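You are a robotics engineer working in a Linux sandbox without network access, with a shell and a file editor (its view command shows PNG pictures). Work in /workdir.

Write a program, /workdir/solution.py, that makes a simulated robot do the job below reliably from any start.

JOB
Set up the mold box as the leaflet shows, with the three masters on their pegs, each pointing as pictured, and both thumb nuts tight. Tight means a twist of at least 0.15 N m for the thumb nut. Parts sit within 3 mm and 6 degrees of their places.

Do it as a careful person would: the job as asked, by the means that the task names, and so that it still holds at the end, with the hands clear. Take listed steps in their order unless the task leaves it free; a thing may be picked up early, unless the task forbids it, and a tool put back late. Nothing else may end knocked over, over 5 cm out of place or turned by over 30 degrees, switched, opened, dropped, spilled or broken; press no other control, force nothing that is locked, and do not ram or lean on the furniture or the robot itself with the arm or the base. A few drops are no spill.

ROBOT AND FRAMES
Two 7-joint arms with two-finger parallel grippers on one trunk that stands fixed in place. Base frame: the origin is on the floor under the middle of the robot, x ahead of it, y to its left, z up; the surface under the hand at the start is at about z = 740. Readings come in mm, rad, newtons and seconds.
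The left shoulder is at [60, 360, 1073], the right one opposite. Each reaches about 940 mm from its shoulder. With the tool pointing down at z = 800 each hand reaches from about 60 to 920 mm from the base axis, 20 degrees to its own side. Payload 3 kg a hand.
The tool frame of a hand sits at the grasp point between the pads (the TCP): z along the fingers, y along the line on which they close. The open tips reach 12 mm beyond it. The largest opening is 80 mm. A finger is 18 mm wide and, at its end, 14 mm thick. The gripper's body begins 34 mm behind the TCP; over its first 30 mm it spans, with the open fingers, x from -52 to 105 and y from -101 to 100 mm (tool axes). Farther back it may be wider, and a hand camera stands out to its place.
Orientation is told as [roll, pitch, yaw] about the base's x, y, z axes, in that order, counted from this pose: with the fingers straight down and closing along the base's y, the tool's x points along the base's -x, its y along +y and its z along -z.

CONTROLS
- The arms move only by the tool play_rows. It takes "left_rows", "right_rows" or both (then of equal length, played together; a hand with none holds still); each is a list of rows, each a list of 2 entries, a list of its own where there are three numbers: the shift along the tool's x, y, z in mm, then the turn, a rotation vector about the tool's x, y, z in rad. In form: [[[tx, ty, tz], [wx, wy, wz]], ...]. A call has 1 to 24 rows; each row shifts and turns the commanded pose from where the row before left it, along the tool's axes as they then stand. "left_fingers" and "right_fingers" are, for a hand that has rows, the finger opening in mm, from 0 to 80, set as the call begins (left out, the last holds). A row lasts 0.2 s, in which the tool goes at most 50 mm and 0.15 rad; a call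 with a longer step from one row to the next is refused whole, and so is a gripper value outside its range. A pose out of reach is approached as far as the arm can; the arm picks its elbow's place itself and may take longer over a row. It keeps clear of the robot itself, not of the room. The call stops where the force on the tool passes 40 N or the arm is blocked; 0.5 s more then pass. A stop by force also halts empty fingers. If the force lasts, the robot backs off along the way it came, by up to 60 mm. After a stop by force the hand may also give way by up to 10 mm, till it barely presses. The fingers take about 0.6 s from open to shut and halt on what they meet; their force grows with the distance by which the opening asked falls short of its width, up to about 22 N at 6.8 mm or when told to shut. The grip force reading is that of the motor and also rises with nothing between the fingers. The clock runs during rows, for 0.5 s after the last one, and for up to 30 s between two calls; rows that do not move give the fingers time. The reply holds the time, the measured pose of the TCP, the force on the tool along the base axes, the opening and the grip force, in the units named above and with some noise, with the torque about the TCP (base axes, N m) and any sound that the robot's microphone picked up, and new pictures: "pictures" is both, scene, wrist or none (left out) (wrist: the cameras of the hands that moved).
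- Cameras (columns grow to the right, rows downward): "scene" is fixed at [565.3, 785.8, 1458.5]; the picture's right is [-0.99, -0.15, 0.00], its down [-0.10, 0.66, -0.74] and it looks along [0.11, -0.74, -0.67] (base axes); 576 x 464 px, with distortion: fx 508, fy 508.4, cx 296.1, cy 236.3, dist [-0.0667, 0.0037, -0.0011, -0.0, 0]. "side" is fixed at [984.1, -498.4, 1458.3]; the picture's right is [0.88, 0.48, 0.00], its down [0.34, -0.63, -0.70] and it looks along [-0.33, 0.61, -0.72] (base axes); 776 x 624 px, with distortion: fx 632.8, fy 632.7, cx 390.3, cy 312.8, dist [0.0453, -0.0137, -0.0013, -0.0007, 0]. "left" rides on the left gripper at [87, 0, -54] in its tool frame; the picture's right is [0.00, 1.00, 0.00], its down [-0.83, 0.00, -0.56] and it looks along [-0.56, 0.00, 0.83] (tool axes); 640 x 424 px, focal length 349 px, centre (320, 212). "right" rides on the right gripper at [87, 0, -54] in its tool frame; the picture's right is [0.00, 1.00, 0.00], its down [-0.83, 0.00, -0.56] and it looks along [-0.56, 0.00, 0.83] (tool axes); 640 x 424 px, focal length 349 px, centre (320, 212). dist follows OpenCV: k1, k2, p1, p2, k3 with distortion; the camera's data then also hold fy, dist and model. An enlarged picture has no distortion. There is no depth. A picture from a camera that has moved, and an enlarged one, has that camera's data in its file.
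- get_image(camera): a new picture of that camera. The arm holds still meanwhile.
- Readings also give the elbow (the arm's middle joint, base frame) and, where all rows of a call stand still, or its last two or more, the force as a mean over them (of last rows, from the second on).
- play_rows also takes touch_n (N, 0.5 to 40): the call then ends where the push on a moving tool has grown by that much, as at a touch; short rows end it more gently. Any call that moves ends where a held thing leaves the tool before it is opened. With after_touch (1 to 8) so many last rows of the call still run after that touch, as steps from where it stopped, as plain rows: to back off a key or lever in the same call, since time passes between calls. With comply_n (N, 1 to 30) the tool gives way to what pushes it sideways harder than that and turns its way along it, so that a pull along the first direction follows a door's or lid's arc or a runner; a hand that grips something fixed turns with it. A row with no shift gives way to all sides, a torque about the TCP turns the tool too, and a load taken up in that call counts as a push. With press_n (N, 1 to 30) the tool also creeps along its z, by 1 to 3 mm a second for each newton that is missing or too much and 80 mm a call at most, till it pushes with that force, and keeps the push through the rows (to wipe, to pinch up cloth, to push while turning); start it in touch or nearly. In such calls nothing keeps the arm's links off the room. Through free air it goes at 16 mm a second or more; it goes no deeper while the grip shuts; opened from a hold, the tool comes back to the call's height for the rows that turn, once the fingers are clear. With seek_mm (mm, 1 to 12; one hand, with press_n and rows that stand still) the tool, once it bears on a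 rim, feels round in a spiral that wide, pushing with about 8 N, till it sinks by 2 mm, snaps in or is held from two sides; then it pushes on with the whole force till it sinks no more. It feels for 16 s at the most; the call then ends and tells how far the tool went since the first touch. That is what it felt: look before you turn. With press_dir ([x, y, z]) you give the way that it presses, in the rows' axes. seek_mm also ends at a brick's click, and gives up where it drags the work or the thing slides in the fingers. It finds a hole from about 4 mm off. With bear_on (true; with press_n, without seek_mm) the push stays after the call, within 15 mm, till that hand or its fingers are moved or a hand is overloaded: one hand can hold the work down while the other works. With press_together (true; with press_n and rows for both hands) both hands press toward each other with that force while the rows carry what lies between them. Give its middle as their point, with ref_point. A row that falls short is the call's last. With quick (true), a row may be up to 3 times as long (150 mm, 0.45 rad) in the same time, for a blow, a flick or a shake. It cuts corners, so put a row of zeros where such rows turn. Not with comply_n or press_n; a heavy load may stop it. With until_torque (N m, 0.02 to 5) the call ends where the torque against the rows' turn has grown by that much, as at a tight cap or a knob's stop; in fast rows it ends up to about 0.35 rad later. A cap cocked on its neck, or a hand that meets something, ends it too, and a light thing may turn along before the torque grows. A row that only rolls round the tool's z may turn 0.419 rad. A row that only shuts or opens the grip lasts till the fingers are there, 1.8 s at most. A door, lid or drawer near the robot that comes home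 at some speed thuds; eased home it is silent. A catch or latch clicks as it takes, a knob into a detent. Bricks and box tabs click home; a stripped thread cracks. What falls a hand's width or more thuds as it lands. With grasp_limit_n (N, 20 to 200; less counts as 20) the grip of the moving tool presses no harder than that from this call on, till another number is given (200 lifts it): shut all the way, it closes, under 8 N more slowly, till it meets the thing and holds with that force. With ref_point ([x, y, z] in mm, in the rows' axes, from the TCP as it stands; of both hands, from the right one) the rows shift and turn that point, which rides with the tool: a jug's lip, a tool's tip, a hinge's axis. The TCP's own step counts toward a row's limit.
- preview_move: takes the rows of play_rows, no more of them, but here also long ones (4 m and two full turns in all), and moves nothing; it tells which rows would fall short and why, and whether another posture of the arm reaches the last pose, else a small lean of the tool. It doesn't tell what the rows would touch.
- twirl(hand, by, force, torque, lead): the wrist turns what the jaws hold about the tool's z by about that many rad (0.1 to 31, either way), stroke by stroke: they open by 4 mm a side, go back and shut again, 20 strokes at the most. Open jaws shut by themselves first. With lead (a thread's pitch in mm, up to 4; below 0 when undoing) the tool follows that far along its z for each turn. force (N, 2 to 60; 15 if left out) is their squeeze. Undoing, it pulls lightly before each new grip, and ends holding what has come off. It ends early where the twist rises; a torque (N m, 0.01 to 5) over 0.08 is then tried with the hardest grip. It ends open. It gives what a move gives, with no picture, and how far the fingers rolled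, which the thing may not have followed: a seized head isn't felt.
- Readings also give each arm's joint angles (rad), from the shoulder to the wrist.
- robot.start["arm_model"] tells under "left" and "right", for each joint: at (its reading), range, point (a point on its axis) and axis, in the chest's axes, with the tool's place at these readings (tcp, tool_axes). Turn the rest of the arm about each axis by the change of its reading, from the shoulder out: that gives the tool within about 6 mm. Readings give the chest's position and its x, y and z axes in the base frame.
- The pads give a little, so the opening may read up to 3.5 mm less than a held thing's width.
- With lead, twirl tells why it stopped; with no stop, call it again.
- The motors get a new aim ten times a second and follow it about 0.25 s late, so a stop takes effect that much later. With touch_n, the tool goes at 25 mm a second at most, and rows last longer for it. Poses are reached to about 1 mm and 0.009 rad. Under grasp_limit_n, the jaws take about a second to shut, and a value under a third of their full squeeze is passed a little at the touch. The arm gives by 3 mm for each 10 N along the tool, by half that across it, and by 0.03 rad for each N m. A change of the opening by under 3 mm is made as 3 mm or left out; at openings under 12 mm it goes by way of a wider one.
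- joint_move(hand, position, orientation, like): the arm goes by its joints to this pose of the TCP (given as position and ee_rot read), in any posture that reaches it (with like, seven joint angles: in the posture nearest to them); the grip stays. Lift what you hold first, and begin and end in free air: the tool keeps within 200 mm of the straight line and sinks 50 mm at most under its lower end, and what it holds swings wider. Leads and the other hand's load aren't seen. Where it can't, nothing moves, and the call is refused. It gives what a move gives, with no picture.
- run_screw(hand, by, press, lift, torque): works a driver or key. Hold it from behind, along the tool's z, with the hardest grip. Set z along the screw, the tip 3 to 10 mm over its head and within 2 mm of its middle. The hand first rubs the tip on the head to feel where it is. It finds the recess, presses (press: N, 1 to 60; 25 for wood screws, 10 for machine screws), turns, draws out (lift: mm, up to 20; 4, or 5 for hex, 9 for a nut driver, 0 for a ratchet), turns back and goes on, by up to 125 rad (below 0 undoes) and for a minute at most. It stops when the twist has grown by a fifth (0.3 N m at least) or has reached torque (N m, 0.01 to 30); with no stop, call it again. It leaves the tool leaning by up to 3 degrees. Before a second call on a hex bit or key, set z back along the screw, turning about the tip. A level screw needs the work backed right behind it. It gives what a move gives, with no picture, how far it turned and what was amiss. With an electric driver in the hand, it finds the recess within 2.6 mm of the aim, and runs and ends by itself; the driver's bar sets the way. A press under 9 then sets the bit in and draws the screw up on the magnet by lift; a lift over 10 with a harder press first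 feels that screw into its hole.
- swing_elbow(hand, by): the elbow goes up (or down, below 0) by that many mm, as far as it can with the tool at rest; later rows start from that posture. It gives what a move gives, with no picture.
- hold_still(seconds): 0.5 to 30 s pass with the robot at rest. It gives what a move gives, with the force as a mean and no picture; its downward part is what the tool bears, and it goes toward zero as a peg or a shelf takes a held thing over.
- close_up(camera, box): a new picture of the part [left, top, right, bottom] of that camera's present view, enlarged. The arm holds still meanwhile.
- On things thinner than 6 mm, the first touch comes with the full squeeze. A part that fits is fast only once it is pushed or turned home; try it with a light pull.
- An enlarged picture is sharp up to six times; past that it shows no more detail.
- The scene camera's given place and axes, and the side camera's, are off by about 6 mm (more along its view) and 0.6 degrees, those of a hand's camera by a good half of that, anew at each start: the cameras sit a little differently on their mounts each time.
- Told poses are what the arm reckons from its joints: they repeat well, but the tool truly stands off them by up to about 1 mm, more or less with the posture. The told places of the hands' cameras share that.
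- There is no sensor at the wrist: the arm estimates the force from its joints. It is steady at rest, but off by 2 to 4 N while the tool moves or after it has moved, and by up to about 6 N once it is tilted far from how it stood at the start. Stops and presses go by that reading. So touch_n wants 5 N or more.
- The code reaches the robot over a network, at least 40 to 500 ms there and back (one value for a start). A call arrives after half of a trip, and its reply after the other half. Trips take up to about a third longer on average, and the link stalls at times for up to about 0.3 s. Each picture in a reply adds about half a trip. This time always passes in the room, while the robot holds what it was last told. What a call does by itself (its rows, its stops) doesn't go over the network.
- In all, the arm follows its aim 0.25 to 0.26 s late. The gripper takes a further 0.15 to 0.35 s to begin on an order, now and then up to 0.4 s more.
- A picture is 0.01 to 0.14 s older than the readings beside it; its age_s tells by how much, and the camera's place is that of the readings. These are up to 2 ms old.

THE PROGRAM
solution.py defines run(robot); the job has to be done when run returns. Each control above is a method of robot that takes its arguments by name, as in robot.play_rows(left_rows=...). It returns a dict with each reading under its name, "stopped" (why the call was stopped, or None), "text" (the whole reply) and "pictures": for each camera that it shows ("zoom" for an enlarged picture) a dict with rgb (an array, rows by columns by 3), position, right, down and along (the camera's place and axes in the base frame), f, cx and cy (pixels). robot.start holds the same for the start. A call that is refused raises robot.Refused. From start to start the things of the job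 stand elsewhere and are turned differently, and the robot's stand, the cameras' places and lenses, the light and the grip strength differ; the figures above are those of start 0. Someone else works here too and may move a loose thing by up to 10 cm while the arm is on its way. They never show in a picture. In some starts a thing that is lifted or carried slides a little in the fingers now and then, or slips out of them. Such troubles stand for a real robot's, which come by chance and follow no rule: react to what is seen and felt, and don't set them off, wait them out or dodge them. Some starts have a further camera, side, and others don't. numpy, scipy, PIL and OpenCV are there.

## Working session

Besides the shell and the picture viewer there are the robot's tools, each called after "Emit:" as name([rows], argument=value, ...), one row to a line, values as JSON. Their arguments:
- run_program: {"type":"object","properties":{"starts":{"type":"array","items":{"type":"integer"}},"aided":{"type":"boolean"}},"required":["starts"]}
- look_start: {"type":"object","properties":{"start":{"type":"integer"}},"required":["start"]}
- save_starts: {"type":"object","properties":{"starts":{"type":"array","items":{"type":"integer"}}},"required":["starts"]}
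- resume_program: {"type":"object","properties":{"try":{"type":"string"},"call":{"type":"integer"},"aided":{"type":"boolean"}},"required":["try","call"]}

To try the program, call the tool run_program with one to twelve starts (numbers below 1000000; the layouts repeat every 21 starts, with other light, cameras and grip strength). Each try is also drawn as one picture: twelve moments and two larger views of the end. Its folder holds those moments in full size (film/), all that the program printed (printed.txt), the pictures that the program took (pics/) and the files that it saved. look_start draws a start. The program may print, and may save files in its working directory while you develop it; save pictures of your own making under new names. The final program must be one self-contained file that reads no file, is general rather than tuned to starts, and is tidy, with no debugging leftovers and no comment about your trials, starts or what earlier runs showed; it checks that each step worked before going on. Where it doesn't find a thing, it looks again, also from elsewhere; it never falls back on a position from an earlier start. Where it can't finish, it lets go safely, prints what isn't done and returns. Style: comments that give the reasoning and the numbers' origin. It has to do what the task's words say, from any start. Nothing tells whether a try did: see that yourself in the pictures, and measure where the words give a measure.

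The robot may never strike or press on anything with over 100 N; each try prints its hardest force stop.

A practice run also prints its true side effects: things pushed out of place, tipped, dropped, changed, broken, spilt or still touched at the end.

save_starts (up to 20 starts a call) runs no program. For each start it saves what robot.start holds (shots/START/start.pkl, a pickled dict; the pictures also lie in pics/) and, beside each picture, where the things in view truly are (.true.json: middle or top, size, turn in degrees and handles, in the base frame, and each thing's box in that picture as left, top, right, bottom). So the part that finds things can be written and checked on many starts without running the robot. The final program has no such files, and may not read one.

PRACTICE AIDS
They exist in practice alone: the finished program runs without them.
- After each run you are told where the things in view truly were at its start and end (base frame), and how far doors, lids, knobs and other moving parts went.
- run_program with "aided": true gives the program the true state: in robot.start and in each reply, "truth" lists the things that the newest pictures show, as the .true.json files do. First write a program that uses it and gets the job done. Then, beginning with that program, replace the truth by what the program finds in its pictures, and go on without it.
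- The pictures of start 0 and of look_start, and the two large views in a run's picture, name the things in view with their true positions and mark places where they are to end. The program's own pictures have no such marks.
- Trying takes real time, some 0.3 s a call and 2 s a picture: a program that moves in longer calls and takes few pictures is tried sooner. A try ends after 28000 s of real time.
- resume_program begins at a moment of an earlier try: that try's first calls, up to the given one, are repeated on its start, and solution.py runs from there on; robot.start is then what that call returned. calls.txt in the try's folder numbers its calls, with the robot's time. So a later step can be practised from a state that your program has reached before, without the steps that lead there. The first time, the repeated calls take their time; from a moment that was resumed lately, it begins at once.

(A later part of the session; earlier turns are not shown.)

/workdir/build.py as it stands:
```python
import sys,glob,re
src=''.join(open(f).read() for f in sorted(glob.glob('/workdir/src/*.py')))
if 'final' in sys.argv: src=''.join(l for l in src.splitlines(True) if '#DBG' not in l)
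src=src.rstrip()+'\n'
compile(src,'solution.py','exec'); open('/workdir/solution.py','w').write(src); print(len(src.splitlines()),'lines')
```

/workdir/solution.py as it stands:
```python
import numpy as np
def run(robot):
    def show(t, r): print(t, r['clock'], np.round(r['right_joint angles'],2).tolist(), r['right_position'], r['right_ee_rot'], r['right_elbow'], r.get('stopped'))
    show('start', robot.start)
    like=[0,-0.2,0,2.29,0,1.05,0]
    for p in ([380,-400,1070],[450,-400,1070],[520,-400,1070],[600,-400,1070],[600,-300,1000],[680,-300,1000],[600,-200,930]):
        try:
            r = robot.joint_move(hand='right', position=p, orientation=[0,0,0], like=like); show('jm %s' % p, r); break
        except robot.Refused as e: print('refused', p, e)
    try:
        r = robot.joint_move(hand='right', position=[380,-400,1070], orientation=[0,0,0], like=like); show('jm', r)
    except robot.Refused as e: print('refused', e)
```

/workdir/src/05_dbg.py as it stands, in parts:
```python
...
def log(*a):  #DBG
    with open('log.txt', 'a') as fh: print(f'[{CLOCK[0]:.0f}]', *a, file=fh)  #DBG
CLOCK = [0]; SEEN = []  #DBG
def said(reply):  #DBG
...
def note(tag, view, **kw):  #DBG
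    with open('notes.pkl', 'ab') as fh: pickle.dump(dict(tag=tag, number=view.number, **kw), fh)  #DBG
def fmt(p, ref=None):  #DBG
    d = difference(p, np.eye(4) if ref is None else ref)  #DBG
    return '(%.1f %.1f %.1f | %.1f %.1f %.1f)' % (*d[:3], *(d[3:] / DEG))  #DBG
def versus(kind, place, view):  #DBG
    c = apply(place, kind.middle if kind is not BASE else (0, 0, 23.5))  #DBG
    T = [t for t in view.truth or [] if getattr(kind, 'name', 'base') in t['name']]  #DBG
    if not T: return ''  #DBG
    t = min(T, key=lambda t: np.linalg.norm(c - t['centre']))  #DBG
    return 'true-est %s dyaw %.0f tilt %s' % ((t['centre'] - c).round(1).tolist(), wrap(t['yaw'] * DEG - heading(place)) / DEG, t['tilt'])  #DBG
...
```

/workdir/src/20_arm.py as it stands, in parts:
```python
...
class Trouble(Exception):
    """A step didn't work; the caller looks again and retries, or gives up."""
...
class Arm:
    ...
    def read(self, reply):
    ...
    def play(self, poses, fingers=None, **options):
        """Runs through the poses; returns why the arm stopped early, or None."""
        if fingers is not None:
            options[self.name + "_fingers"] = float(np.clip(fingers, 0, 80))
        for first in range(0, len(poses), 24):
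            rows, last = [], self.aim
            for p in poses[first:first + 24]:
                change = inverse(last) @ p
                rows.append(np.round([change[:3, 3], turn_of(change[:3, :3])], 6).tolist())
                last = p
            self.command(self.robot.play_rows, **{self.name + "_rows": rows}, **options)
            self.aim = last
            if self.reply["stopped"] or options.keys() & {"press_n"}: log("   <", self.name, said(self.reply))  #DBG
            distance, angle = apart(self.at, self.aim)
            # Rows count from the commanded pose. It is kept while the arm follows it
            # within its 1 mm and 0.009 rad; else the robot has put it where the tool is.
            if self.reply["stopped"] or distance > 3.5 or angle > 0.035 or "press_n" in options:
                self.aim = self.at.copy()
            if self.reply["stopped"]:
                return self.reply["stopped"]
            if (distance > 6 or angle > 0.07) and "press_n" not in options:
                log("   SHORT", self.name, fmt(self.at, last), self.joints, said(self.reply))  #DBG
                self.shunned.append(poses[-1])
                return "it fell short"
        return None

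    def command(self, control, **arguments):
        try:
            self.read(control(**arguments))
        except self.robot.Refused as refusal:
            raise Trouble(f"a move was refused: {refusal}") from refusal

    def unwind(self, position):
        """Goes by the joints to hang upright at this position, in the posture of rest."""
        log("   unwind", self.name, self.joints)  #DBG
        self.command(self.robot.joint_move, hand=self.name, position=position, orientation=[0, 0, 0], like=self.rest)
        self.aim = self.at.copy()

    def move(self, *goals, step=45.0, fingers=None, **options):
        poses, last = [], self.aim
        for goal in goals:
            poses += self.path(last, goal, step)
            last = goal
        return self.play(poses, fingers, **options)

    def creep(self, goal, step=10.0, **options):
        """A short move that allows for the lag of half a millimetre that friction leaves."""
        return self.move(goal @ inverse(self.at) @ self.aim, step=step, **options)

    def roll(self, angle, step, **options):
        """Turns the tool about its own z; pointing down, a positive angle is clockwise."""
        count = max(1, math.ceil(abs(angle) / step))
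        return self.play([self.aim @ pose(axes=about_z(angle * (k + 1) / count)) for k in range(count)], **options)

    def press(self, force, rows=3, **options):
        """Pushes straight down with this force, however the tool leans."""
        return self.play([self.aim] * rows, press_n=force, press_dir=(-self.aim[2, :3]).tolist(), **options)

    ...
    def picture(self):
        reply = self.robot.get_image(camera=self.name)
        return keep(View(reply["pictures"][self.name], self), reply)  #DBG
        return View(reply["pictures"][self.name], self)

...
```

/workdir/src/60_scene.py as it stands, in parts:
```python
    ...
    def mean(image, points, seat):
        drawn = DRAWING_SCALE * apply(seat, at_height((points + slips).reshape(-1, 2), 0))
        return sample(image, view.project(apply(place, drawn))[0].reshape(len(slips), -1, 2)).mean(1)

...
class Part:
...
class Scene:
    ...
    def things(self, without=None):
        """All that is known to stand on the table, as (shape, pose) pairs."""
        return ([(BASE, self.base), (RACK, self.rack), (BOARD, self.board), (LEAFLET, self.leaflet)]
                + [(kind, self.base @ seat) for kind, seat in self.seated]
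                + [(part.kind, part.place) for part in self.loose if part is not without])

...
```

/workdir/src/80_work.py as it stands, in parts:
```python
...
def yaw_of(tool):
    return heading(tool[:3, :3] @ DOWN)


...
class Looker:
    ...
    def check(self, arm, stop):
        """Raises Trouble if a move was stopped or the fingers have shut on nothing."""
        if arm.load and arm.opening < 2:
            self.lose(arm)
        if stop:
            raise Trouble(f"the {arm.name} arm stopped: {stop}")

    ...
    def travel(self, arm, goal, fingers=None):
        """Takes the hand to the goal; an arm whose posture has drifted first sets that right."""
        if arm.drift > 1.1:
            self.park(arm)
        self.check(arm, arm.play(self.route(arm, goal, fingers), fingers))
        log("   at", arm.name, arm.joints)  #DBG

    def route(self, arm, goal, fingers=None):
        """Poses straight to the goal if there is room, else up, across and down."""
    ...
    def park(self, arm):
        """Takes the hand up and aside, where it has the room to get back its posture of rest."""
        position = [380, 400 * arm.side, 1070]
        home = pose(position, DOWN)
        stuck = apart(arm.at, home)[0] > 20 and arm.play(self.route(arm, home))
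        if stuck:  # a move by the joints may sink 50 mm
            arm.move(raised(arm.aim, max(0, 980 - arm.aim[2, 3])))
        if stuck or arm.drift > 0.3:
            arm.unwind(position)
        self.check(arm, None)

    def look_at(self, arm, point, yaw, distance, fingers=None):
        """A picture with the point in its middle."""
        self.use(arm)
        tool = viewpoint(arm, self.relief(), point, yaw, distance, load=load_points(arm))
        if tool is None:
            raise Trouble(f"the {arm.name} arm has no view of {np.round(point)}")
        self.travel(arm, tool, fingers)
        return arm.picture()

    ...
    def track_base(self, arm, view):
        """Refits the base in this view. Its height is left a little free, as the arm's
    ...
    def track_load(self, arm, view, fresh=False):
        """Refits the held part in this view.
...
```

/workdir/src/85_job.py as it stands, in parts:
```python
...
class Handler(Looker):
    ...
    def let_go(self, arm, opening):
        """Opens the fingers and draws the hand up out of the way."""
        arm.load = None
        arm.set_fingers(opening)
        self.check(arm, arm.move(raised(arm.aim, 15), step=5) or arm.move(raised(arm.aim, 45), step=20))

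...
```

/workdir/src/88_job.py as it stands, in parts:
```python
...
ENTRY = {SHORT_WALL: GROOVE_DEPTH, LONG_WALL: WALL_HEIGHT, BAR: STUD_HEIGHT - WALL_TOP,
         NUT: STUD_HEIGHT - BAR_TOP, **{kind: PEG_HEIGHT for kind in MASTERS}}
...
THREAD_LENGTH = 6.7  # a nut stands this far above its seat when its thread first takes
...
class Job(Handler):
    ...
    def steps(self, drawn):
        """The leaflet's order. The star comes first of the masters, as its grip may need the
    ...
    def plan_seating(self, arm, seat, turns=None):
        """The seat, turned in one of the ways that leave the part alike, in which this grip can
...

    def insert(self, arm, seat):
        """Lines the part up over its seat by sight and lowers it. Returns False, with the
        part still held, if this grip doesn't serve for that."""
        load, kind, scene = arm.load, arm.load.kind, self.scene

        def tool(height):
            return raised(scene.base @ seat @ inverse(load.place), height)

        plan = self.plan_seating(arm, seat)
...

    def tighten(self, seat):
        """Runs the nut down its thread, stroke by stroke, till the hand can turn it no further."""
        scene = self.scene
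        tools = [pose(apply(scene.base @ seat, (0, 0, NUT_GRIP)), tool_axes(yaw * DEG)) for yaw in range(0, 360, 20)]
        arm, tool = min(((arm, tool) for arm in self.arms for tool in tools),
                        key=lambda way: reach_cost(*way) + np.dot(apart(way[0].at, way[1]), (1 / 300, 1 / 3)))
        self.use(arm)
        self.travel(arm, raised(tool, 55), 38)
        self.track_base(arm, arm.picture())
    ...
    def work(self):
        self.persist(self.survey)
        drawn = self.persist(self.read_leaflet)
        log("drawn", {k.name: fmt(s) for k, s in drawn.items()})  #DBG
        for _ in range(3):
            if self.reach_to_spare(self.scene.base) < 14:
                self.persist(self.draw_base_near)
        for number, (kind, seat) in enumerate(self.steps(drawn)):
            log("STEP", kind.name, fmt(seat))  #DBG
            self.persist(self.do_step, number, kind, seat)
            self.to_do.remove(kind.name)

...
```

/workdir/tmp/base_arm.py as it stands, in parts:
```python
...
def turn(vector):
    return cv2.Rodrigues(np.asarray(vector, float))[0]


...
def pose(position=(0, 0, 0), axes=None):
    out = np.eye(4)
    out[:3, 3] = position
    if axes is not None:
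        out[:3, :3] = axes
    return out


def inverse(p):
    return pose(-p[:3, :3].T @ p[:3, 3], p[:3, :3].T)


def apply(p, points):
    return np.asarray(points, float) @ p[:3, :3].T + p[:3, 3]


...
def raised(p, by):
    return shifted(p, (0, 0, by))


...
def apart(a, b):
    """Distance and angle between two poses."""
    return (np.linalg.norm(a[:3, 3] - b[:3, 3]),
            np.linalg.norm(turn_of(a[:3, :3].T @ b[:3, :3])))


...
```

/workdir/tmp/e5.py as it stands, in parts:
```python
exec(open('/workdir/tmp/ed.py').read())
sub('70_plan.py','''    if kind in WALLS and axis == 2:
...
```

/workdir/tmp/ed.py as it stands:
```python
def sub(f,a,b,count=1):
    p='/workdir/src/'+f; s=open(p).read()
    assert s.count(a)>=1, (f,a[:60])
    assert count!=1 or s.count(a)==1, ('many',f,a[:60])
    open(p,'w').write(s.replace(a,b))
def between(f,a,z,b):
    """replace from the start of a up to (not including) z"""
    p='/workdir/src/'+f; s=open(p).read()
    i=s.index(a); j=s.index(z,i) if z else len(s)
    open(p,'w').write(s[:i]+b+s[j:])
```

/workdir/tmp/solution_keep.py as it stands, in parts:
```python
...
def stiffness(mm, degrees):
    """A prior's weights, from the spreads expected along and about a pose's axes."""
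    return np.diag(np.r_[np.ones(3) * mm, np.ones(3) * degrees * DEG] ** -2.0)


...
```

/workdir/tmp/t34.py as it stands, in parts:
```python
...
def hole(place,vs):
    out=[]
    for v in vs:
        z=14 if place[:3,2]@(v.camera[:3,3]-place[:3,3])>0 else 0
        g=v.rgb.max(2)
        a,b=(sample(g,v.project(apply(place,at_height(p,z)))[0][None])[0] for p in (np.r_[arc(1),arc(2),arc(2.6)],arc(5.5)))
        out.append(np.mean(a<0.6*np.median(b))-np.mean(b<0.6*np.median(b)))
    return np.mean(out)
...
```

```bash
cd /workdir && cat src/50_fit.py | sed -n 60,125p; sed -n 1,110p src/60_scene.py
```

```text
def stiffness(mm, degrees):
    """A prior's weights, from the spreads expected along and about a pose's axes."""
    return np.diag(np.r_[np.ones(3) * mm, np.ones(3) * degrees * DEG] ** -2.0)


def carried_over(prior, place):
    """A prior in one frame's axes, for a thing that has this pose in that frame."""
    axes = place[:3, :3]
    change = np.block([[axes, np.cross(place[:3, 3], axes.T).T], [np.zeros((3, 3)), axes]])
    return change.T @ prior @ change


class Fit:
    """A pose with the share of the expected edges that were found: its support.

    For a coloured part that counts the silhouette, and `detail` the lines within.
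    """

    def __init__(self, place, support=0.0, detail=0.0, count=0, weights=None):
        self.place, self.support, self.detail = place, support, detail
        self.count, self.weights = count, weights

    @property
    def score(self):
        return self.support + 0.4 * self.detail


def fit(shape, place, views, prior, reaches=(4, 1.5, 0.8), others=(), anchor=None):
    """Refines the pose, held to `anchor` (else to where it starts) by the prior."""
    anchor = place if anchor is None else anchor
    result = Fit(place)
    for reach in reaches:
        found = [find_edges(shape, place, v, list(others) + fingers_in(v), reach) for v in views]
        found = [f for f in found if f is not None]
        if not found:
            return Fit(place)
        points, across, kind, offsets, strength, grain = map(np.concatenate, zip(*found))
        across = across @ place[:3, :3]
        # A seventh unknown lets the silhouette be some 0.2 mm too wide or narrow all round,
        # as blur and sheen make it; else that would be taken for distance.
        slopes = np.c_[across, np.cross(apply(inverse(place), points), across), kind > 0]
        held = block_diag(prior, 0.2 ** -2)
        # An edge is good to half a pixel and the model to 0.1 mm; neighbours err
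        # alike, so that many points count as no more than about 60.
        noise = np.hypot(0.5 * grain, 0.1)
        trust = np.where(kind == 0, 0.5, 1) * min(1, 60 / len(points))
        off_anchor, change = np.r_[difference(place, anchor), 0], np.zeros(7)
        for width in np.geomspace(0.7 * reach, 0.2 * reach, 8):
            spread = np.maximum(width, 1.5 * noise)[:, None]
            miss = offsets - (slopes @ change)[:, None]
            share = strength * np.exp(-0.5 * (miss / spread) ** 2)
            share /= share.sum(1, keepdims=True) + 0.15
            weight = trust / np.maximum(noise, 0.25 * width) ** 2
            weights = slopes.T @ (slopes * (weight * share.sum(1))[:, None])
            pull = slopes.T @ (weight * np.sum(share * offsets, 1))
            change = np.linalg.solve(weights + held, pull - held @ off_anchor)
        place = nudged(place, change)
        miss = np.abs(offsets - (slopes[:, :6] @ change[:6])[:, None])
        hit = np.max(np.minimum(2 * strength, 1) * (miss < 0.25 + 2 * noise[:, None]), 1)
        counted = kind > 0 if shape.colour and np.any(kind > 0) else kind < 2
        result = Fit(place, hit[counted].mean(), hit[~counted].sum() / (np.sum(~counted) + 5),
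                     int(counted.sum()), weights[:6, :6])
    return result


# ---------------------------------------------------------------------------
# What is known of the table
# ---------------------------------------------------------------------------

FLAT = stiffness((8, 8, 0.01), (0.01, 0.01, 4))  # a thing that stands on a known level
# Starting points for the fit of a base that is only roughly known.
ROUND_ABOUT = [pose((x, y, 0), about_z(a * DEG)) for x in (0, -8, 8) for y in (0, -8, 8) for a in (0, -7, 7)]


def find_base(views, box=BASE, within=True):
    """The base's pose from scratch; the orange triangle tells its front from its back."""
    chart = within * from_above(views, ["dark"] if box is BASE else ["dark", "teal"], BASE_TOP).sum(0)
    results = [fit(box, raised(place, BASE_TOP - TABLE_Z) @ way, views, FLAT, (10, 6, 4))
               for place in best_patches(chart, rectangle(-102, 102, -68, 68),
                                         rectangle(-118, 118, -84, 84), np.arange(0, 180, 4) * DEG, 3)
               for way in ([np.eye(4)] if box is BASE else ROUND_ABOUT)]
    place = max(results, key=lambda result: result.support * result.count / (result.count + 100)).place
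    spots = at_height(TRIANGLE.mean(0) + np.mgrid[-8:9, -8:9].reshape(2, -1).T, 0)

    def orange(p):
        return sum(sample(likeness(v, "orange"), v.project(apply(p, spots))[0][None]).sum()
                   for v in views if v.shows(v.project(apply(p, spots))[0]).all())
    return max((place, place @ HALF_TURN), key=orange)


def find_pads(views):
    """Where one hand's pictures show its own pads, as a fitted pose in its tool frame."""
    view = copy.copy(views[0])
    view.rgb = np.median([v.rgb for v in views], 0)
    view.camera, view.opening = inverse(view.tool) @ view.camera, None
    lines, inward = pad_lines(views[0].opening)
    shifts = np.mgrid[-12:13, -12:13, -12:13].reshape(3, -1).T
    light = np.log(view.rgb.mean(2) + 5)
    outer, inner = (sample(light, view.project(shifts[:, None] + lines.edges[:, :3] + k * inward)[0])
                    for k in (-0.8, 0.8))
    start = pose(shifts[np.argmax(np.sum(outer - inner, 1))])
    return fit(lines, start, [view], stiffness(3, 0.02), (1.2, 0.8, 0.5))


def calibrate(arms, views, base):
    """Finds how the hand cameras truly sit, and with that the base's pose.

    The pads, always in view, fix where a camera is. The base, flat and the same
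    from every side, fixes how it is turned. The views are corrected in place.
    """
    names = [arm.name for arm in arms]

    def sighting(name, camera, result, true, mm, degrees):
        scatter = np.linalg.inv(result.weights + 1e-6 * np.eye(6)) + np.linalg.inv(stiffness(mm, degrees))
        return (6 * names.index(name), camera, inverse(camera) @ result.place, true,
                np.linalg.cholesky(np.linalg.inv(scatter)).T)

    def residuals(x, sightings):
        # The brief gives the mounts as off by some 4 mm and 0.35 degrees.
        out = [x[:12] / np.tile([4, 4, 4, 0.35 * DEG, 0.35 * DEG, 0.35 * DEG], 2)]
        for k, camera, seen, true, root in sightings:
            true = nudged(base, (x[12], x[13], 0, 0, 0, x[14])) if true is None else true
            out.append(root @ difference(true, nudged(camera, x[k:k + 6]) @ seen))
        return np.concatenate(out)

    for reaches in ((10, 6, 3, 1.5, 0.8), (2, 1, 0.6)):
        sightings = []
        for arm in arms:
            own = [view for view in views if view.hand == arm.name]
            pads = find_pads(own)
            if pads.support > 0.6:
                sightings.append(sighting(arm.name, arm.mount, pads, np.eye(4), 0.1, 5))
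            for view in own:
                result = fit(BASE, base, [view], stiffness(10, 1), reaches)
                if result.support > 0.7 and result.count > 150:
                    # Beside the edges' noise, the told tool pose errs by some 0.7 mm.
                    sightings.append(sighting(arm.name, view.camera, result, None, 0.7, 0.15))
        x = least_squares(residuals, np.zeros(15), args=(sightings,), loss="soft_l1",
                          x_scale=[1, 1, 1, .005, .005, .005] * 2 + [1, 1, .005]).x
        base = nudged(base, (x[12], x[13], 0, 0, 0, x[14]))
        for k, arm in enumerate(arms):
            arm.mount = nudged(arm.mount, x[6 * k:6 * k + 6])
        for view in views:
            view.camera = view.tool @ arms[names.index(view.hand)].mount
    return base


def find_flat(shape, starts, views):
    """The best fit of a thing that stands on the table, from these rough poses."""
    return max((fit(shape, start, views, FLAT, (6, 3, 1.5)) for start in starts),
               key=lambda result: result.support)


def read_drawing(view, leaflet):
    """Each master's seat on the base as the leaflet's drawing from above has it."""
    place = fit(LEAFLET, leaflet, [view], stiffness(4, 1), (3, 1.5, 0.8)).place @ DRAWING
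    slips = np.mgrid[-4:5, -4:5].reshape(2, -1, 1).transpose(1, 2, 0) / 2  # up to 2 mm each way

    def mean(image, points, seat):
        drawn = DRAWING_SCALE * apply(seat, at_height((points + slips).reshape(-1, 2), 0))
        return sample(image, view.project(apply(place, drawn))[0].reshape(len(slips), -1, 2)).mean(1)

    def clear_best(options, score):
        scores = [np.max(score(option)) for option in options]
        if sorted(scores)[-2] > 0.85 * max(scores) - 0.01:
            raise Trouble("the leaflet's drawing is not clear")
        return options[np.argmax(scores)]

    # The triangle tells which way round the base is drawn.
    core = (TRIANGLE + 2 * TRIANGLE.mean(0)) / 3
    place = place @ clear_best([np.eye(4), HALF_TURN], lambda way: mean(likeness(view, "orange"), core, way))
    seats, light = {}, view.rgb.max(2) / view.table.max()
    for kind in MASTERS:
        # Colour tells the peg. It blurs more than brightness, which tells the way it points.
        peg = clear_best([pose((k * PEG_PITCH, 0, 0)) for k in (-1, 0, 1)],
```

```bash
cd /workdir && sed -n 118,253p src/60_scene.py; sed -n 28,40p src/88_job.py
```

```text
def nearest_views(views, point, count=3):
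    """The views that show the point largest, clear of the picture's edge and the fingers."""
    def distance(view):
        pixels, depth = view.project(point)
        clear = view.shows(pixels, 15) and not covered(view, [], 15)[tuple(pixels.astype(int)[::-1])]
        return depth / view.f + (0 if clear else 100)
    return sorted(views, key=distance)[:count]


class Part:
    def __init__(self, kind, place):
        self.kind, self.place = kind, place

    @property
    def middle(self):
        return apply(self.place, self.kind.middle)


def upright_wall(part):
    return part.kind in WALLS and tilt(part.place) < 20 * DEG


class Scene:
    """The fixtures, the base, the parts that lie about and those that sit in the box."""

    def __init__(self, views, base):
        self.base, self.base_lost, self.seated, self.last_seen = base, False, [], {}
        table, wood, white = from_above(views, ["table", "wood", "white"], TABLE_Z + 6)
        rows = cv2.blur(table.mean(1)[:, None], (1, 3))[:, 0]
        self.table_edge = GRID[np.argmax(rows[4:110] - rows[:106]) + 2, 0, 0]
        wood[GRID[..., 0] < self.table_edge] = 0
        near_square = np.arange(-8, 9, 2) * DEG
        woods = best_patches(wood, rectangle(-105, 105, -98, 98), rectangle(-125, 125, -118, 118),
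                             near_square, 2)
        woods = [[place @ pose((0, v, 0)) for v in (-8, 0, 8)] for place in woods]
        # The rack is the one under the long walls.
        teal = from_above(views, ["teal"], TABLE_Z + 40)[0]
        woods.sort(key=lambda starts: teal[np.abs(GRID - starts[1][:2, 3]).max(2) < 105].sum())
        self.board, self.rack = (find_flat(shape, starts, views).place
                                 for shape, starts in zip((BOARD, RACK), woods))
        white[GRID[..., 0] < self.table_edge + 100] = 0
        feet = best_patches(white, rectangle(-210, 210, 0, 20), rectangle(-240, 240, -20, 20),
                            np.arange(-120, -59, 1.5) * DEG, 2)
        self.leaflet = find_flat(LEAFLET, [foot @ pose((u, v, 0)) for foot in feet
                                           for u in (-5, 5) for v in (-8, 0, 8)], views).place
        self.loose = self.racked()

    def racked(self):
        """The walls as they would stand in the rack's slots."""
        return [Part(WALLS[k % 2], self.rack @ pose((x, 0, 5), about_z(math.pi / 2))) for k, x in enumerate(RACK_SLOTS)]

    def things(self, without=None):
        """All that is known to stand on the table, as (shape, pose) pairs."""
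        return ([(BASE, self.base), (RACK, self.rack), (BOARD, self.board), (LEAFLET, self.leaflet)]
                + [(kind, self.base @ seat) for kind, seat in self.seated]
                + [(part.kind, part.place) for part in self.loose if part is not without])

    def box(self):
        """The base with what is seated on it, as one shape. The walls' edges count too, but only
        once all four are in: till they interlock, each can lean by 5 degrees."""
        if not self.seated:
            return BASE
        box = copy.copy(BASE)
        carried = [(kind, Prism(p.outline, p.z0, p.z1, seat @ p.frame))
                   for kind, seat in self.seated for p in kind.prisms]
        box.prisms = BASE.prisms + [prism for _, prism in carried]
        walls = [prism.edges(6) for kind, prism in carried if kind in WALLS]
        box.edges = np.concatenate([BASE.edges] + (walls if len(walls) == 4 else []))
        return box

    def lying(self, kind):
        return [part for part in self.loose if part.kind is kind]

    def forget(self, part):
        self.loose.remove(part)
        self.last_seen[part.kind] = part.middle

    def shown(self, kind, place, views, others):
        """The share of the part's visible outline that has its colour just inside, or None."""
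        values = []
        for view in views:
            points, _, across, sort = kind.seen_edges(place, view, others + fingers_in(view))
            pixels = view.project((points - 2 * across)[sort > 0])[0]
            if len(pixels) > 15:
                values.append(sample(likeness(view, kind.colour), pixels[None])[0])
        return np.concatenate(values).mean() if values else None

    def update(self, views, families):
        """Forgets parts of these families that are gone from their places, and finds new ones.
        Returns the best support of those."""
        best = 0
        for kinds in families:
            for part in [part for part in self.loose if part.kind in kinds]:
                share = self.shown(part.kind, part.place, views, self.things(part))
                if share is not None and share < 0.3:
                    self.forget(part)
            for near, guess in self.leads(kinds, views):
                close, things = nearest_views(views, near), self.things()
                kind, result = identify(kinds, near, close, things, guess)
                log("  patch", kind.name, near.round(), "%.2f %.2f" % (result.support, result.detail), (fmt(result.place), self.shown(kind, result.place, close, things)) if result.support else "")  #DBG
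                if result.support > 0.55 and (self.shown(kind, result.place, close, things) or 0) > 0.4:
                    self.loose.append(Part(kind, result.place))
                    best = max(best, result.support)
        return best

    def leads(self, kinds, views):
        """Yields points at which there may be a new part, each with a guess at its pose or None."""
        # A wall that has dropped back into its slot is seen edge on, and hardly makes a patch.
        for part in self.racked():
            if part.kind in kinds and all(np.linalg.norm(part.middle - known.middle) > 25 for known in self.loose):
                yield part.middle, part.place
        # A part lies on the table or a board, or else on top of something taller.
        for heights in (np.full(GRID.shape[:2], TABLE_Z + 14), Relief(self.things()).under(GRID, 8) + 10):
            yield from ((near, None) for near in self.patches(kinds, views, heights))

    def patches(self, kinds, views, heights):
        """Middles of the patches of the kinds' colour, at these heights, that no known thing accounts for."""
        skip, found = look_alikes(kinds[0], self.things()), []
        chart = from_above(views, [kinds[0].colour], heights, skip)[0]
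        chart[GRID[..., 0] < self.table_edge + 4] = 0
        chart[apply(inverse(self.leaflet), at_height(GRID.reshape(-1, 2), 0))[:, 1].reshape(chart.shape) > 120] = 0
        mask = cv2.morphologyEx((chart > 0.4).astype(np.uint8), cv2.MORPH_OPEN, np.ones((3, 3)))
        count, labels = cv2.connectedComponents(mask)
        # In mm^2, a patch is from a sixth (of a wall: its edge) to four times the part's face.
        face = np.prod(np.sort(np.ptp(kinds[0].corners, axis=0))[1:])
        for cells in (labels == k for k in range(1, count)):
            if min(0.15 * face, 300) < cells.sum() * CELL ** 2 < 4 * face:
                found.append(np.r_[GRID[cells].mean(0), heights[cells].mean() - 2])
        return found


FAMILIES = ((HEART,), (DROP,), (STAR, NUT), (BAR,), (SHORT_WALL,), (LONG_WALL,))


            for target in (seat, HALF_TURN @ seat):
                offsets, height = ((-20, 20), 46) if kind in WALLS else ((0,), 14)
                tools = [bases @ target @ pose((x, 0, height), DOWN) for x in offsets]
                spare.append(np.max([arm.posture(tool)[0] for tool in tools
                                     for arm in self.arms[:1 if kind in WALLS else 2]], 0))
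        return np.min(spare, 0)

    def plan_drag(self):
        """The shortest pull on a stud that brings all seats within reach, or that comes nearest to it."""
        scene, options = self.scene, []
        fixed, loose = Relief(scene.things()[1:4]), self.relief()
        rim = at_height(along_outline(BASE.prisms[0].outline, 8)[0], 0)
        for stud in (-STUD_X, STUD_X):
```

```bash
cd /workdir && cat > tmp/e60.py <<'E'
exec(open('tmp/ed.py').read())
A='src/20_arm.py'
between(A,'''            # Rows count from the commanded pose.''','''                log("   SHORT"''','''            # Rows count from the commanded pose. It is kept while the arm follows it within its
            # 1 mm and 0.009 rad, or gives way to a push; else the robot has put it where the tool is.
            distance -= options.get("touch_n", 0) / 2
            if self.reply["stopped"] or distance > 3.5 or angle > 0.035 or "press_n" in options:
                self.aim = self.at.copy()
            if self.reply["stopped"]:
                return self.reply["stopped"]
            if (distance > 8 or angle > 0.07) and "press_n" not in options:
''')
between(A,'''    def unwind(self, position):''','''    def move(self, *goals''','''    def raise_elbow(self):
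        """Swings an elbow that has drifted back up; the hand stays where it is."""
        if abs(self.joints[2]) > 0.6:
            self.command(self.robot.swing_elbow, hand=self.name, by=300)
            self.aim = self.at.copy()
            log("   elbow", self.name, self.joints)  #DBG

    def unwind(self, position):
        """Goes by the joints to hang upright at this position, in the posture of rest, and returns
        whether it got there. A shoulder that has turned over needs a way by a place farther out."""
        log("   unwind", self.name, self.joints)  #DBG
        for stops in ([0], [140, 0], [240, 0]):
            try:
                for ahead in stops:
                    self.command(self.robot.joint_move, hand=self.name, orientation=[0, 0, 0], like=self.rest,
                                 position=[position[0] + ahead, *position[1:]])
                    self.aim = self.at.copy()
                return True
            except Trouble:
                log("   unwind refused", stops)  #DBG
                continue
        return False

''')
W='src/80_work.py'
sub(W,'''        if arm.drift > 1.1:
            self.park(arm)
''','''        arm.raise_elbow()
        if arm.drift > 1.1:
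            self.park(arm)
''')
between(W,'''        stuck = apart(arm.at, home)[0] > 20''','''    def look_at(''','''        if apart(arm.at, home)[0] < 20:
            return
        arm.raise_elbow()
        stop = arm.play(self.route(arm, home))
        if stop:  # a move by the joints may sink 50 mm
            arm.move(raised(arm.aim, max(0, 980 - arm.aim[2, 3])))
        if (stop or arm.drift > 0.3) and arm.unwind(position):
            stop = None
        self.check(arm, stop)

''')
S='src/60_scene.py'
sub(S,'''        return [part for part in self.loose if part.kind is kind]
''','''        """The loose parts of this kind to choose from; one that lies on the base has to go first."""
        parts = [part for part in self.loose if part.kind is kind]
        return [part for part in parts
                if np.all(np.abs(apply(inverse(self.base), part.middle)[:2]) < (110, 76))] or parts
''')
J='src/88_job.py'
between(J,'''    def insert(self, arm, seat):''','''    def tighten(self, seat):''','''    def line_up(self, arm, seat):
        """Brings the held part over its seat by sight. Returns the plan for seating it, or None."""
        load, entry = arm.load, ENTRY[arm.load.kind]

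        def tool(height):
            return raised(self.scene.base @ plan[0] @ inverse(load.place), entry + height)

        plan = self.plan_seating(arm, seat)
        if not plan:
            return None
        self.travel(arm, tool(22))
        for height in (10, 3):
            view = arm.picture()
            self.track_load(arm, view)
            self.track_base(arm, view)
            plan = self.plan_seating(arm, plan[0], [np.eye(4)])
            if not plan:
                return None
            self.check(arm, arm.creep(tool(height)))
        if apart(arm.at, tool(3))[0] > 0.6:
            self.check(arm, arm.creep(tool(3)))
        log("  hover", fmt(arm.at, tool(3)))  #DBG
        return plan

    def insert(self, arm, seat):
        """Puts the held part in its seat. Returns False, with the part still held, if this grip doesn't serve."""
        load, kind, scene = arm.load, arm.load.kind, self.scene
        for _ in range(3):
            plan = self.line_up(arm, seat)
            if not plan:
                return False
            seat, opening = plan
            tool = scene.base @ seat @ inverse(load.place)
            if kind in WALLS:
                self.lead_in(arm, scene.base @ seat)
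            if self.lower(arm, tool[2, 3] + THREAD_LENGTH * (kind is NUT)):
                break
            log("  it doesn't go in")  #DBG
            self.check(arm, arm.move(raised(arm.aim, tool[2, 3] + ENTRY[kind] + 22 - arm.aim[2, 3]), step=6))
        else:
            raise Trouble(f"the {kind.name} doesn't go in")
        log("  in", fmt(arm.at @ load.place, scene.base @ seat), arm.force)  #DBG
        if kind is NUT:
            # Half a turn starts the thread, so that the nut stays on when it is let go.
            arm.roll(min(math.pi, arm.twist - arm.twist_range[0] - 0.3), 0.2, until_torque=0.3)
        scene.seated.append((kind, seat))
        self.let_go(arm, opening)
        if kind is not NUT:
            self.confirm(arm)
        return True

    def lead_in(self, arm, target):
        """Starts a wall in its groove, where it has only 0.35 mm of play each way.

        An end that meets the rim makes the wall swing in the fingers, and jam. So the corner that
        the camera sees goes in first and slides to the groove's end; the rest follows like a scissor blade.
        """
        load, lag = arm.load, inverse(arm.at) @ arm.aim
        way = math.copysign(1, load.place[0, 0])
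        end = way * load.kind.corners[:, 0].max()
        # The corner's shift along the groove, its depth, and how much higher the far corner is.
        tools = [target @ pose((end + way * shift, 0, GROOVE_DEPTH - depth), turn((0, rise / end / 2, 0)))
                 @ pose((-end, 0, 0)) @ inverse(load.place) @ lag
                 for shift, depth, rise in ((0, -5, 0), (-1.5, -2, 5), (-1.5, 3.5, 5), (1, 3.5, 5), (0.3, 4.5, 0))]
        if load.kind is SHORT_WALL or self.lower(arm, tools[0][2, 3] + 3):
            stop = arm.move(*tools[1:], step=1, touch_n=14)
            log("  led", stop, fmt(arm.at, tools[-1]), arm.force)  #DBG
            self.check(arm, None)

    def lower(self, arm, level):
        """Lowers the held part by touch till the TCP is at this height; returns whether it got there.

        Friction or a chamfer may end a light push, so firmer ones follow. If the part
        then still bears on a rim, the hand feels round for the hole.
        """
        sought = False
        for force in (8, 14, 14, 14, 14):
            before = arm.at[2, 3]
            # At 10 mm/s, the stop's delay of 0.25 s adds some 8 N.
            arm.move(raised(arm.aim, level - 3 - arm.aim[2, 3]), step=2, touch_n=force)
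            log("  down", force, "%.1f" % (arm.at[2, 3] - level), arm.force)  #DBG
            if force > 8 and arm.at[2, 3] > max(before - 1, level + 1.5):
                if sought:
                    break
                arm.press(12, seek_mm=3)
                log("  sought %.1f" % (arm.at[2, 3] - level), arm.force)  #DBG
                sought = True
            self.check(arm, None)
            if arm.at[2, 3] < level + 1.5:
                break
        reached = arm.at[2, 3]
        # The arm gives 3 mm to 10 N, and would sink by that when it lets go.
        arm.move(raised(arm.aim, max(0, reached - arm.aim[2, 3])))
        return reached < level + 2.4

    def confirm(self, arm):
        """Checks from two sides that the last part put on sits in its seat. If it doesn't, it counts
        as loose again, but for a nut, which may be on its thread."""
        scene, first = self.scene, arm.picture()
        kind, seat = scene.seated[-1]
        self.track_base(arm, first)
        before, aside = scene.base, math.copysign(1.3, np.mean(arm.twist_range) - arm.twist)
        second = self.look_at(arm, apply(before @ seat, kind.middle), yaw_of(arm.at) + aside, 200)
        self.track_base(arm, second)
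        first.camera = scene.base @ inverse(before) @ first.camera  # the base ties the two views together
        target = scene.base @ seat
        others = [thing for thing in scene.things() if thing[0] is not kind or apart(thing[1], target)[0] > 1]
        result = max((fit(kind, raised(target, height), [first, second], stiffness(1.5, 3), (4, 2, 1, 0.7), others)
                      for height in (0, 4, 8)), key=lambda result: result.score - 0.01 * apart(result.place, target)[0])
        log("  confirm", kind.name, first.number, "%.2f %.2f/%d" % (result.support, result.detail, result.count), fmt(result.place, target), versus(kind, target, second))  #DBG
        for v in (first, second): note("confirm", v, kind=kind.name, place=result.place)  #DBG
        distance, angle = apart(result.place, target)
        # A wall with one end on the rim stands 4 mm proud; one that is in may still lean by 5 degrees.
        if result.support < 0.55 or distance > 2.3 or angle > (8 if kind in WALLS else 5) * DEG:
            if kind is not NUT:
                scene.seated.pop()
                scene.loose.append(Part(kind, result.place))
            raise Trouble(f"the {kind.name} is not in its seat")

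''')
sub(J,'''        for number, (kind, seat) in enumerate(self.steps(drawn)):
''','''        if ONLY: self.steps = lambda drawn, steps=self.steps: [s for s in steps(drawn) if s[0].name in ONLY]  #DBG
        for number, (kind, seat) in enumerate(self.steps(drawn)):
''')
sub('src/05_dbg.py','CLOCK = [0]; SEEN = []  #DBG','CLOCK = [0]; SEEN = []; ONLY = ("short wall", "long wall")  #DBG')
E
python tmp/e60.py && python build.py && cat tmp/ed.py && python -c "import solution"
```

```text
Traceback (most recent call last):
  File "/workdir/tmp/e60.py", line 3, in <module>
    between(A,'''            # Rows count from the commanded pose.''','''                log("   SHORT"''','''            # Rows count from the commanded pose. It is kept while the arm follows it within its
    ~~~~~~~^^^^^^^^^^^^^^^^^^^^^^^^^^^^^^^^^^^^^^^^^^^^^^^^^^^^^^^^^^^^^^^^^^^^^^^^^^^^^^^^^^^^^^^^^^^^^^^^^^^^^^^^^^^^^^^^^^^^^^^^^^^^^^^^^^^^^^^^^^^^^^^^^^^^^^^^^^^^^^^^^^^^^^^^^^^^^^^^^^^^^^^^^^^^^^^^^^^
  File "<string>", line 8, in between
FileNotFoundError: [Errno 2] No such file or directory: '/workdir/src/src/20_arm.py'
```

```bash
cd /workdir && sed -i "s#'src/#'#g" tmp/e60.py && python tmp/e60.py && python build.py && python -c "import solution" && git status 2>/dev/null | head -1; cat tmp/ed.py
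```

```text
2488 lines
def sub(f,a,b,count=1):
    p='/workdir/src/'+f; s=open(p).read()
    assert s.count(a)>=1, (f,a[:60])
    assert count!=1 or s.count(a)==1, ('many',f,a[:60])
    open(p,'w').write(s.replace(a,b))
def between(f,a,z,b):
    """replace from the start of a up to (not including) z"""
    p='/workdir/src/'+f; s=open(p).read()
    i=s.index(a); j=s.index(z,i) if z else len(s)
    open(p,'w').write(s[:i]+b+s[j:])
```

Emit:
run_program(starts=[11,16,8,9], aided=true)

```text
start 11: the program ran to its end; ended at 247 s after 142 calls; force stops 0; side effects: none; picture: runs/019_start11/film.png
truly, at the start (base frame, mm): mold base middle [601.0, 190.0, 779.0], turned 60.0 degrees; heart master middle [851.0, -146.0, 748.0], turned -78.0 degrees; star master middle [730.0, -38.0, 756.0], turned -163.0 degrees; drop master middle [544.0, -8.0, 748.0], turned -41.0 degrees; short wall middle [624.0, 440.0, 769.0], turned -90.0 degrees; long wall middle [678.0, 440.0, 769.0], turned -90.0 degrees; clamp bar middle [831.0, 187.0, 747.0], turned 90.0 degrees; short wall middle [732.0, 440.0, 769.0], turned -90.0 degrees; long wall middle [786.0, 440.0, 769.0], turned -90.0 degrees; clamp bar middle [753.0, -146.0, 751.0], turned 54.0 degrees; thumb nut middle [812.0, 89.0, 747.0], turned 70.0 degrees; thumb nut middle [644.0, -52.0, 755.0], turned 176.0 degrees
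truly, at the end (base frame, mm): mold base middle [600.0, 190.0, 779.0], turned 61.0 degrees; heart master middle [851.0, -146.0, 748.0], turned -78.0 degrees; star master middle [730.0, -38.0, 756.0], turned -163.0 degrees; drop master middle [544.0, -8.0, 748.0], turned -41.0 degrees; short wall middle [627.0, 239.0, 772.0], turned -29.0 degrees; long wall middle [631.0, 172.0, 772.0], turned -119.0 degrees; clamp bar middle [831.0, 187.0, 747.0], turned 90.0 degrees; short wall middle [572.0, 142.0, 772.0], turned -29.0 degrees; long wall middle [568.0, 208.0, 772.0], turned -119.0 degrees; clamp bar middle [753.0, -146.0, 751.0], turned 54.0 degrees; thumb nut middle [812.0, 89.0, 747.0], turned 70.0 degrees; thumb nut middle [644.0, -52.0, 755.0], turned 176.0 degrees
The mold box is set up and both thumb nuts are tight.

start 16: the program ran to its end; ended at 340 s after 188 calls; force stops 0; side effects: none; picture: runs/019_start16/film.png
truly, at the start (base frame, mm): mold base middle [590.0, 180.0, 779.0], turned -13.0 degrees; heart master middle [767.0, 57.0, 756.0], turned -116.0 degrees; star master middle [871.0, -51.0, 748.0], turned 48.0 degrees; drop master middle [818.0, 0.0, 753.0], turned 179.0 degrees; short wall middle [624.0, 440.0, 769.0], turned -90.0 degrees; long wall middle [678.0, 440.0, 769.0], turned -90.0 degrees; clamp bar middle [563.0, -4.0, 747.0], turned 95.0 degrees; short wall middle [732.0, 440.0, 769.0], turned -90.0 degrees; long wall middle [786.0, 440.0, 769.0], turned -90.0 degrees; clamp bar middle [677.0, -143.0, 751.0], turned 47.0 degrees; thumb nut middle [705.0, -24.0, 755.0], turned 73.0 degrees; thumb nut middle [766.0, 108.0, 747.0], turned -156.0 degrees
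truly, at the end (base frame, mm): mold base middle [589.0, 178.0, 779.0], turned -13.0 degrees; heart master middle [767.0, 57.0, 756.0], turned -116.0 degrees; star master middle [871.0, -51.0, 748.0], turned 48.0 degrees; drop master middle [818.0, 0.0, 753.0], turned 179.0 degrees; short wall middle [643.0, 165.0, 772.0], turned -103.0 degrees; long wall middle [581.0, 143.0, 772.0], turned 167.0 degrees; clamp bar middle [563.0, -4.0, 747.0], turned 95.0 degrees; short wall middle [534.0, 190.0, 772.0], turned -103.0 degrees; long wall middle [596.0, 213.0, 772.0], turned -13.0 degrees; clamp bar middle [677.0, -143.0, 751.0], turned 47.0 degrees; thumb nut middle [705.0, -24.0, 755.0], turned 73.0 degrees; thumb nut middle [766.0, 108.0, 747.0], turned -156.0 degrees
Trying again: the long wall slipped out of the fingers
Trying again: the long wall slipped out of the fingers
The mold box is set up and both thumb nuts are tight.

start 8: the program ran to its end; ended at 309 s after 174 calls; force stops 0; side effects: none; picture: runs/019_start8/film.png
truly, at the start (base frame, mm): mold base middle [633.0, 127.0, 779.0], turned -38.0 degrees; heart master middle [884.0, -133.0, 748.0], turned -169.0 degrees; star master middle [626.0, -82.0, 756.0], turned 123.0 degrees; drop master middle [474.0, 54.0, 748.0], turned 115.0 degrees; short wall middle [624.0, 390.0, 769.0], turned -90.0 degrees; long wall middle [678.0, 390.0, 769.0], turned -90.0 degrees; clamp bar middle [564.0, -199.0, 747.0], turned -121.0 degrees; short wall middle [732.0, 390.0, 769.0], turned -90.0 degrees; long wall middle [786.0, 390.0, 769.0], turned -90.0 degrees; clamp bar middle [670.0, -175.0, 751.0], turned -118.0 degrees; thumb nut middle [680.0, -86.0, 755.0], turned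 -87.0 degrees; thumb nut middle [833.0, 51.0, 747.0], turned -114.0 degrees
truly, at the end (base frame, mm): mold base middle [629.0, 128.0, 779.0], turned -38.0 degrees; heart master middle [884.0, -133.0, 748.0], turned -169.0 degrees; star master middle [626.0, -82.0, 756.0], turned 123.0 degrees; drop master middle [474.0, 54.0, 748.0], turned 115.0 degrees; short wall middle [673.0, 93.0, 772.0], turned -128.0 degrees; long wall middle [651.0, 156.0, 772.0], turned -38.0 degrees; clamp bar middle [564.0, -199.0, 747.0], turned -121.0 degrees; short wall middle [585.0, 162.0, 772.0], turned 52.0 degrees; long wall middle [606.0, 100.0, 772.0], turned -38.0 degrees; clamp bar middle [670.0, -175.0, 751.0], turned -118.0 degrees; thumb nut middle [680.0, -86.0, 755.0], turned -87.0 degrees; thumb nut middle [833.0, 51.0, 747.0], turned -114.0 degrees
Trying again: the long wall slipped out of the fingers
The mold box is set up and both thumb nuts are tight.

start 9: the program ran to its end; ended at 244 s after 138 calls; force stops 0; side effects: none; picture: runs/019_start9/film.png
truly, at the start (base frame, mm): mold base middle [735.0, 210.0, 779.0], turned 101.0 degrees; heart master middle [799.0, 52.0, 756.0], turned 22.0 degrees; star master middle [565.0, 208.0, 748.0], turned -23.0 degrees; drop master middle [561.0, 126.0, 748.0], turned -153.0 degrees; short wall middle [674.0, 440.0, 769.0], turned -90.0 degrees; long wall middle [728.0, 440.0, 769.0], turned -90.0 degrees; clamp bar middle [730.0, -181.0, 747.0], turned 0.0 degrees; short wall middle [782.0, 440.0, 769.0], turned -90.0 degrees; long wall middle [836.0, 440.0, 769.0], turned -90.0 degrees; clamp bar middle [870.0, -111.0, 751.0], turned 134.0 degrees; thumb nut middle [716.0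, 17.0, 755.0], turned -101.0 degrees; thumb nut middle [743.0, -138.0, 747.0], turned 28.0 degrees
truly, at the end (base frame, mm): mold base middle [735.0, 210.0, 779.0], turned 101.0 degrees; heart master middle [799.0, 52.0, 756.0], turned 22.0 degrees; star master middle [565.0, 208.0, 748.0], turned -23.0 degrees; drop master middle [561.0, 126.0, 748.0], turned -153.0 degrees; short wall middle [746.0, 155.0, 772.0], turned -169.0 degrees; long wall middle [771.0, 217.0, 772.0], turned -79.0 degrees; clamp bar middle [730.0, -181.0, 747.0], turned 0.0 degrees; short wall middle [725.0, 265.0, 772.0], turned 11.0 degrees; long wall middle [700.0, 204.0, 772.0], turned -79.0 degrees; clamp bar middle [870.0, -111.0, 751.0], turned 134.0 degrees; thumb nut middle [716.0, 17.0, 755.0], turned -101.0 degrees; thumb nut middle [743.0, -138.0, 747.0], turned 28.0 degrees
The mold box is set up and both thumb nuts are tight.
```

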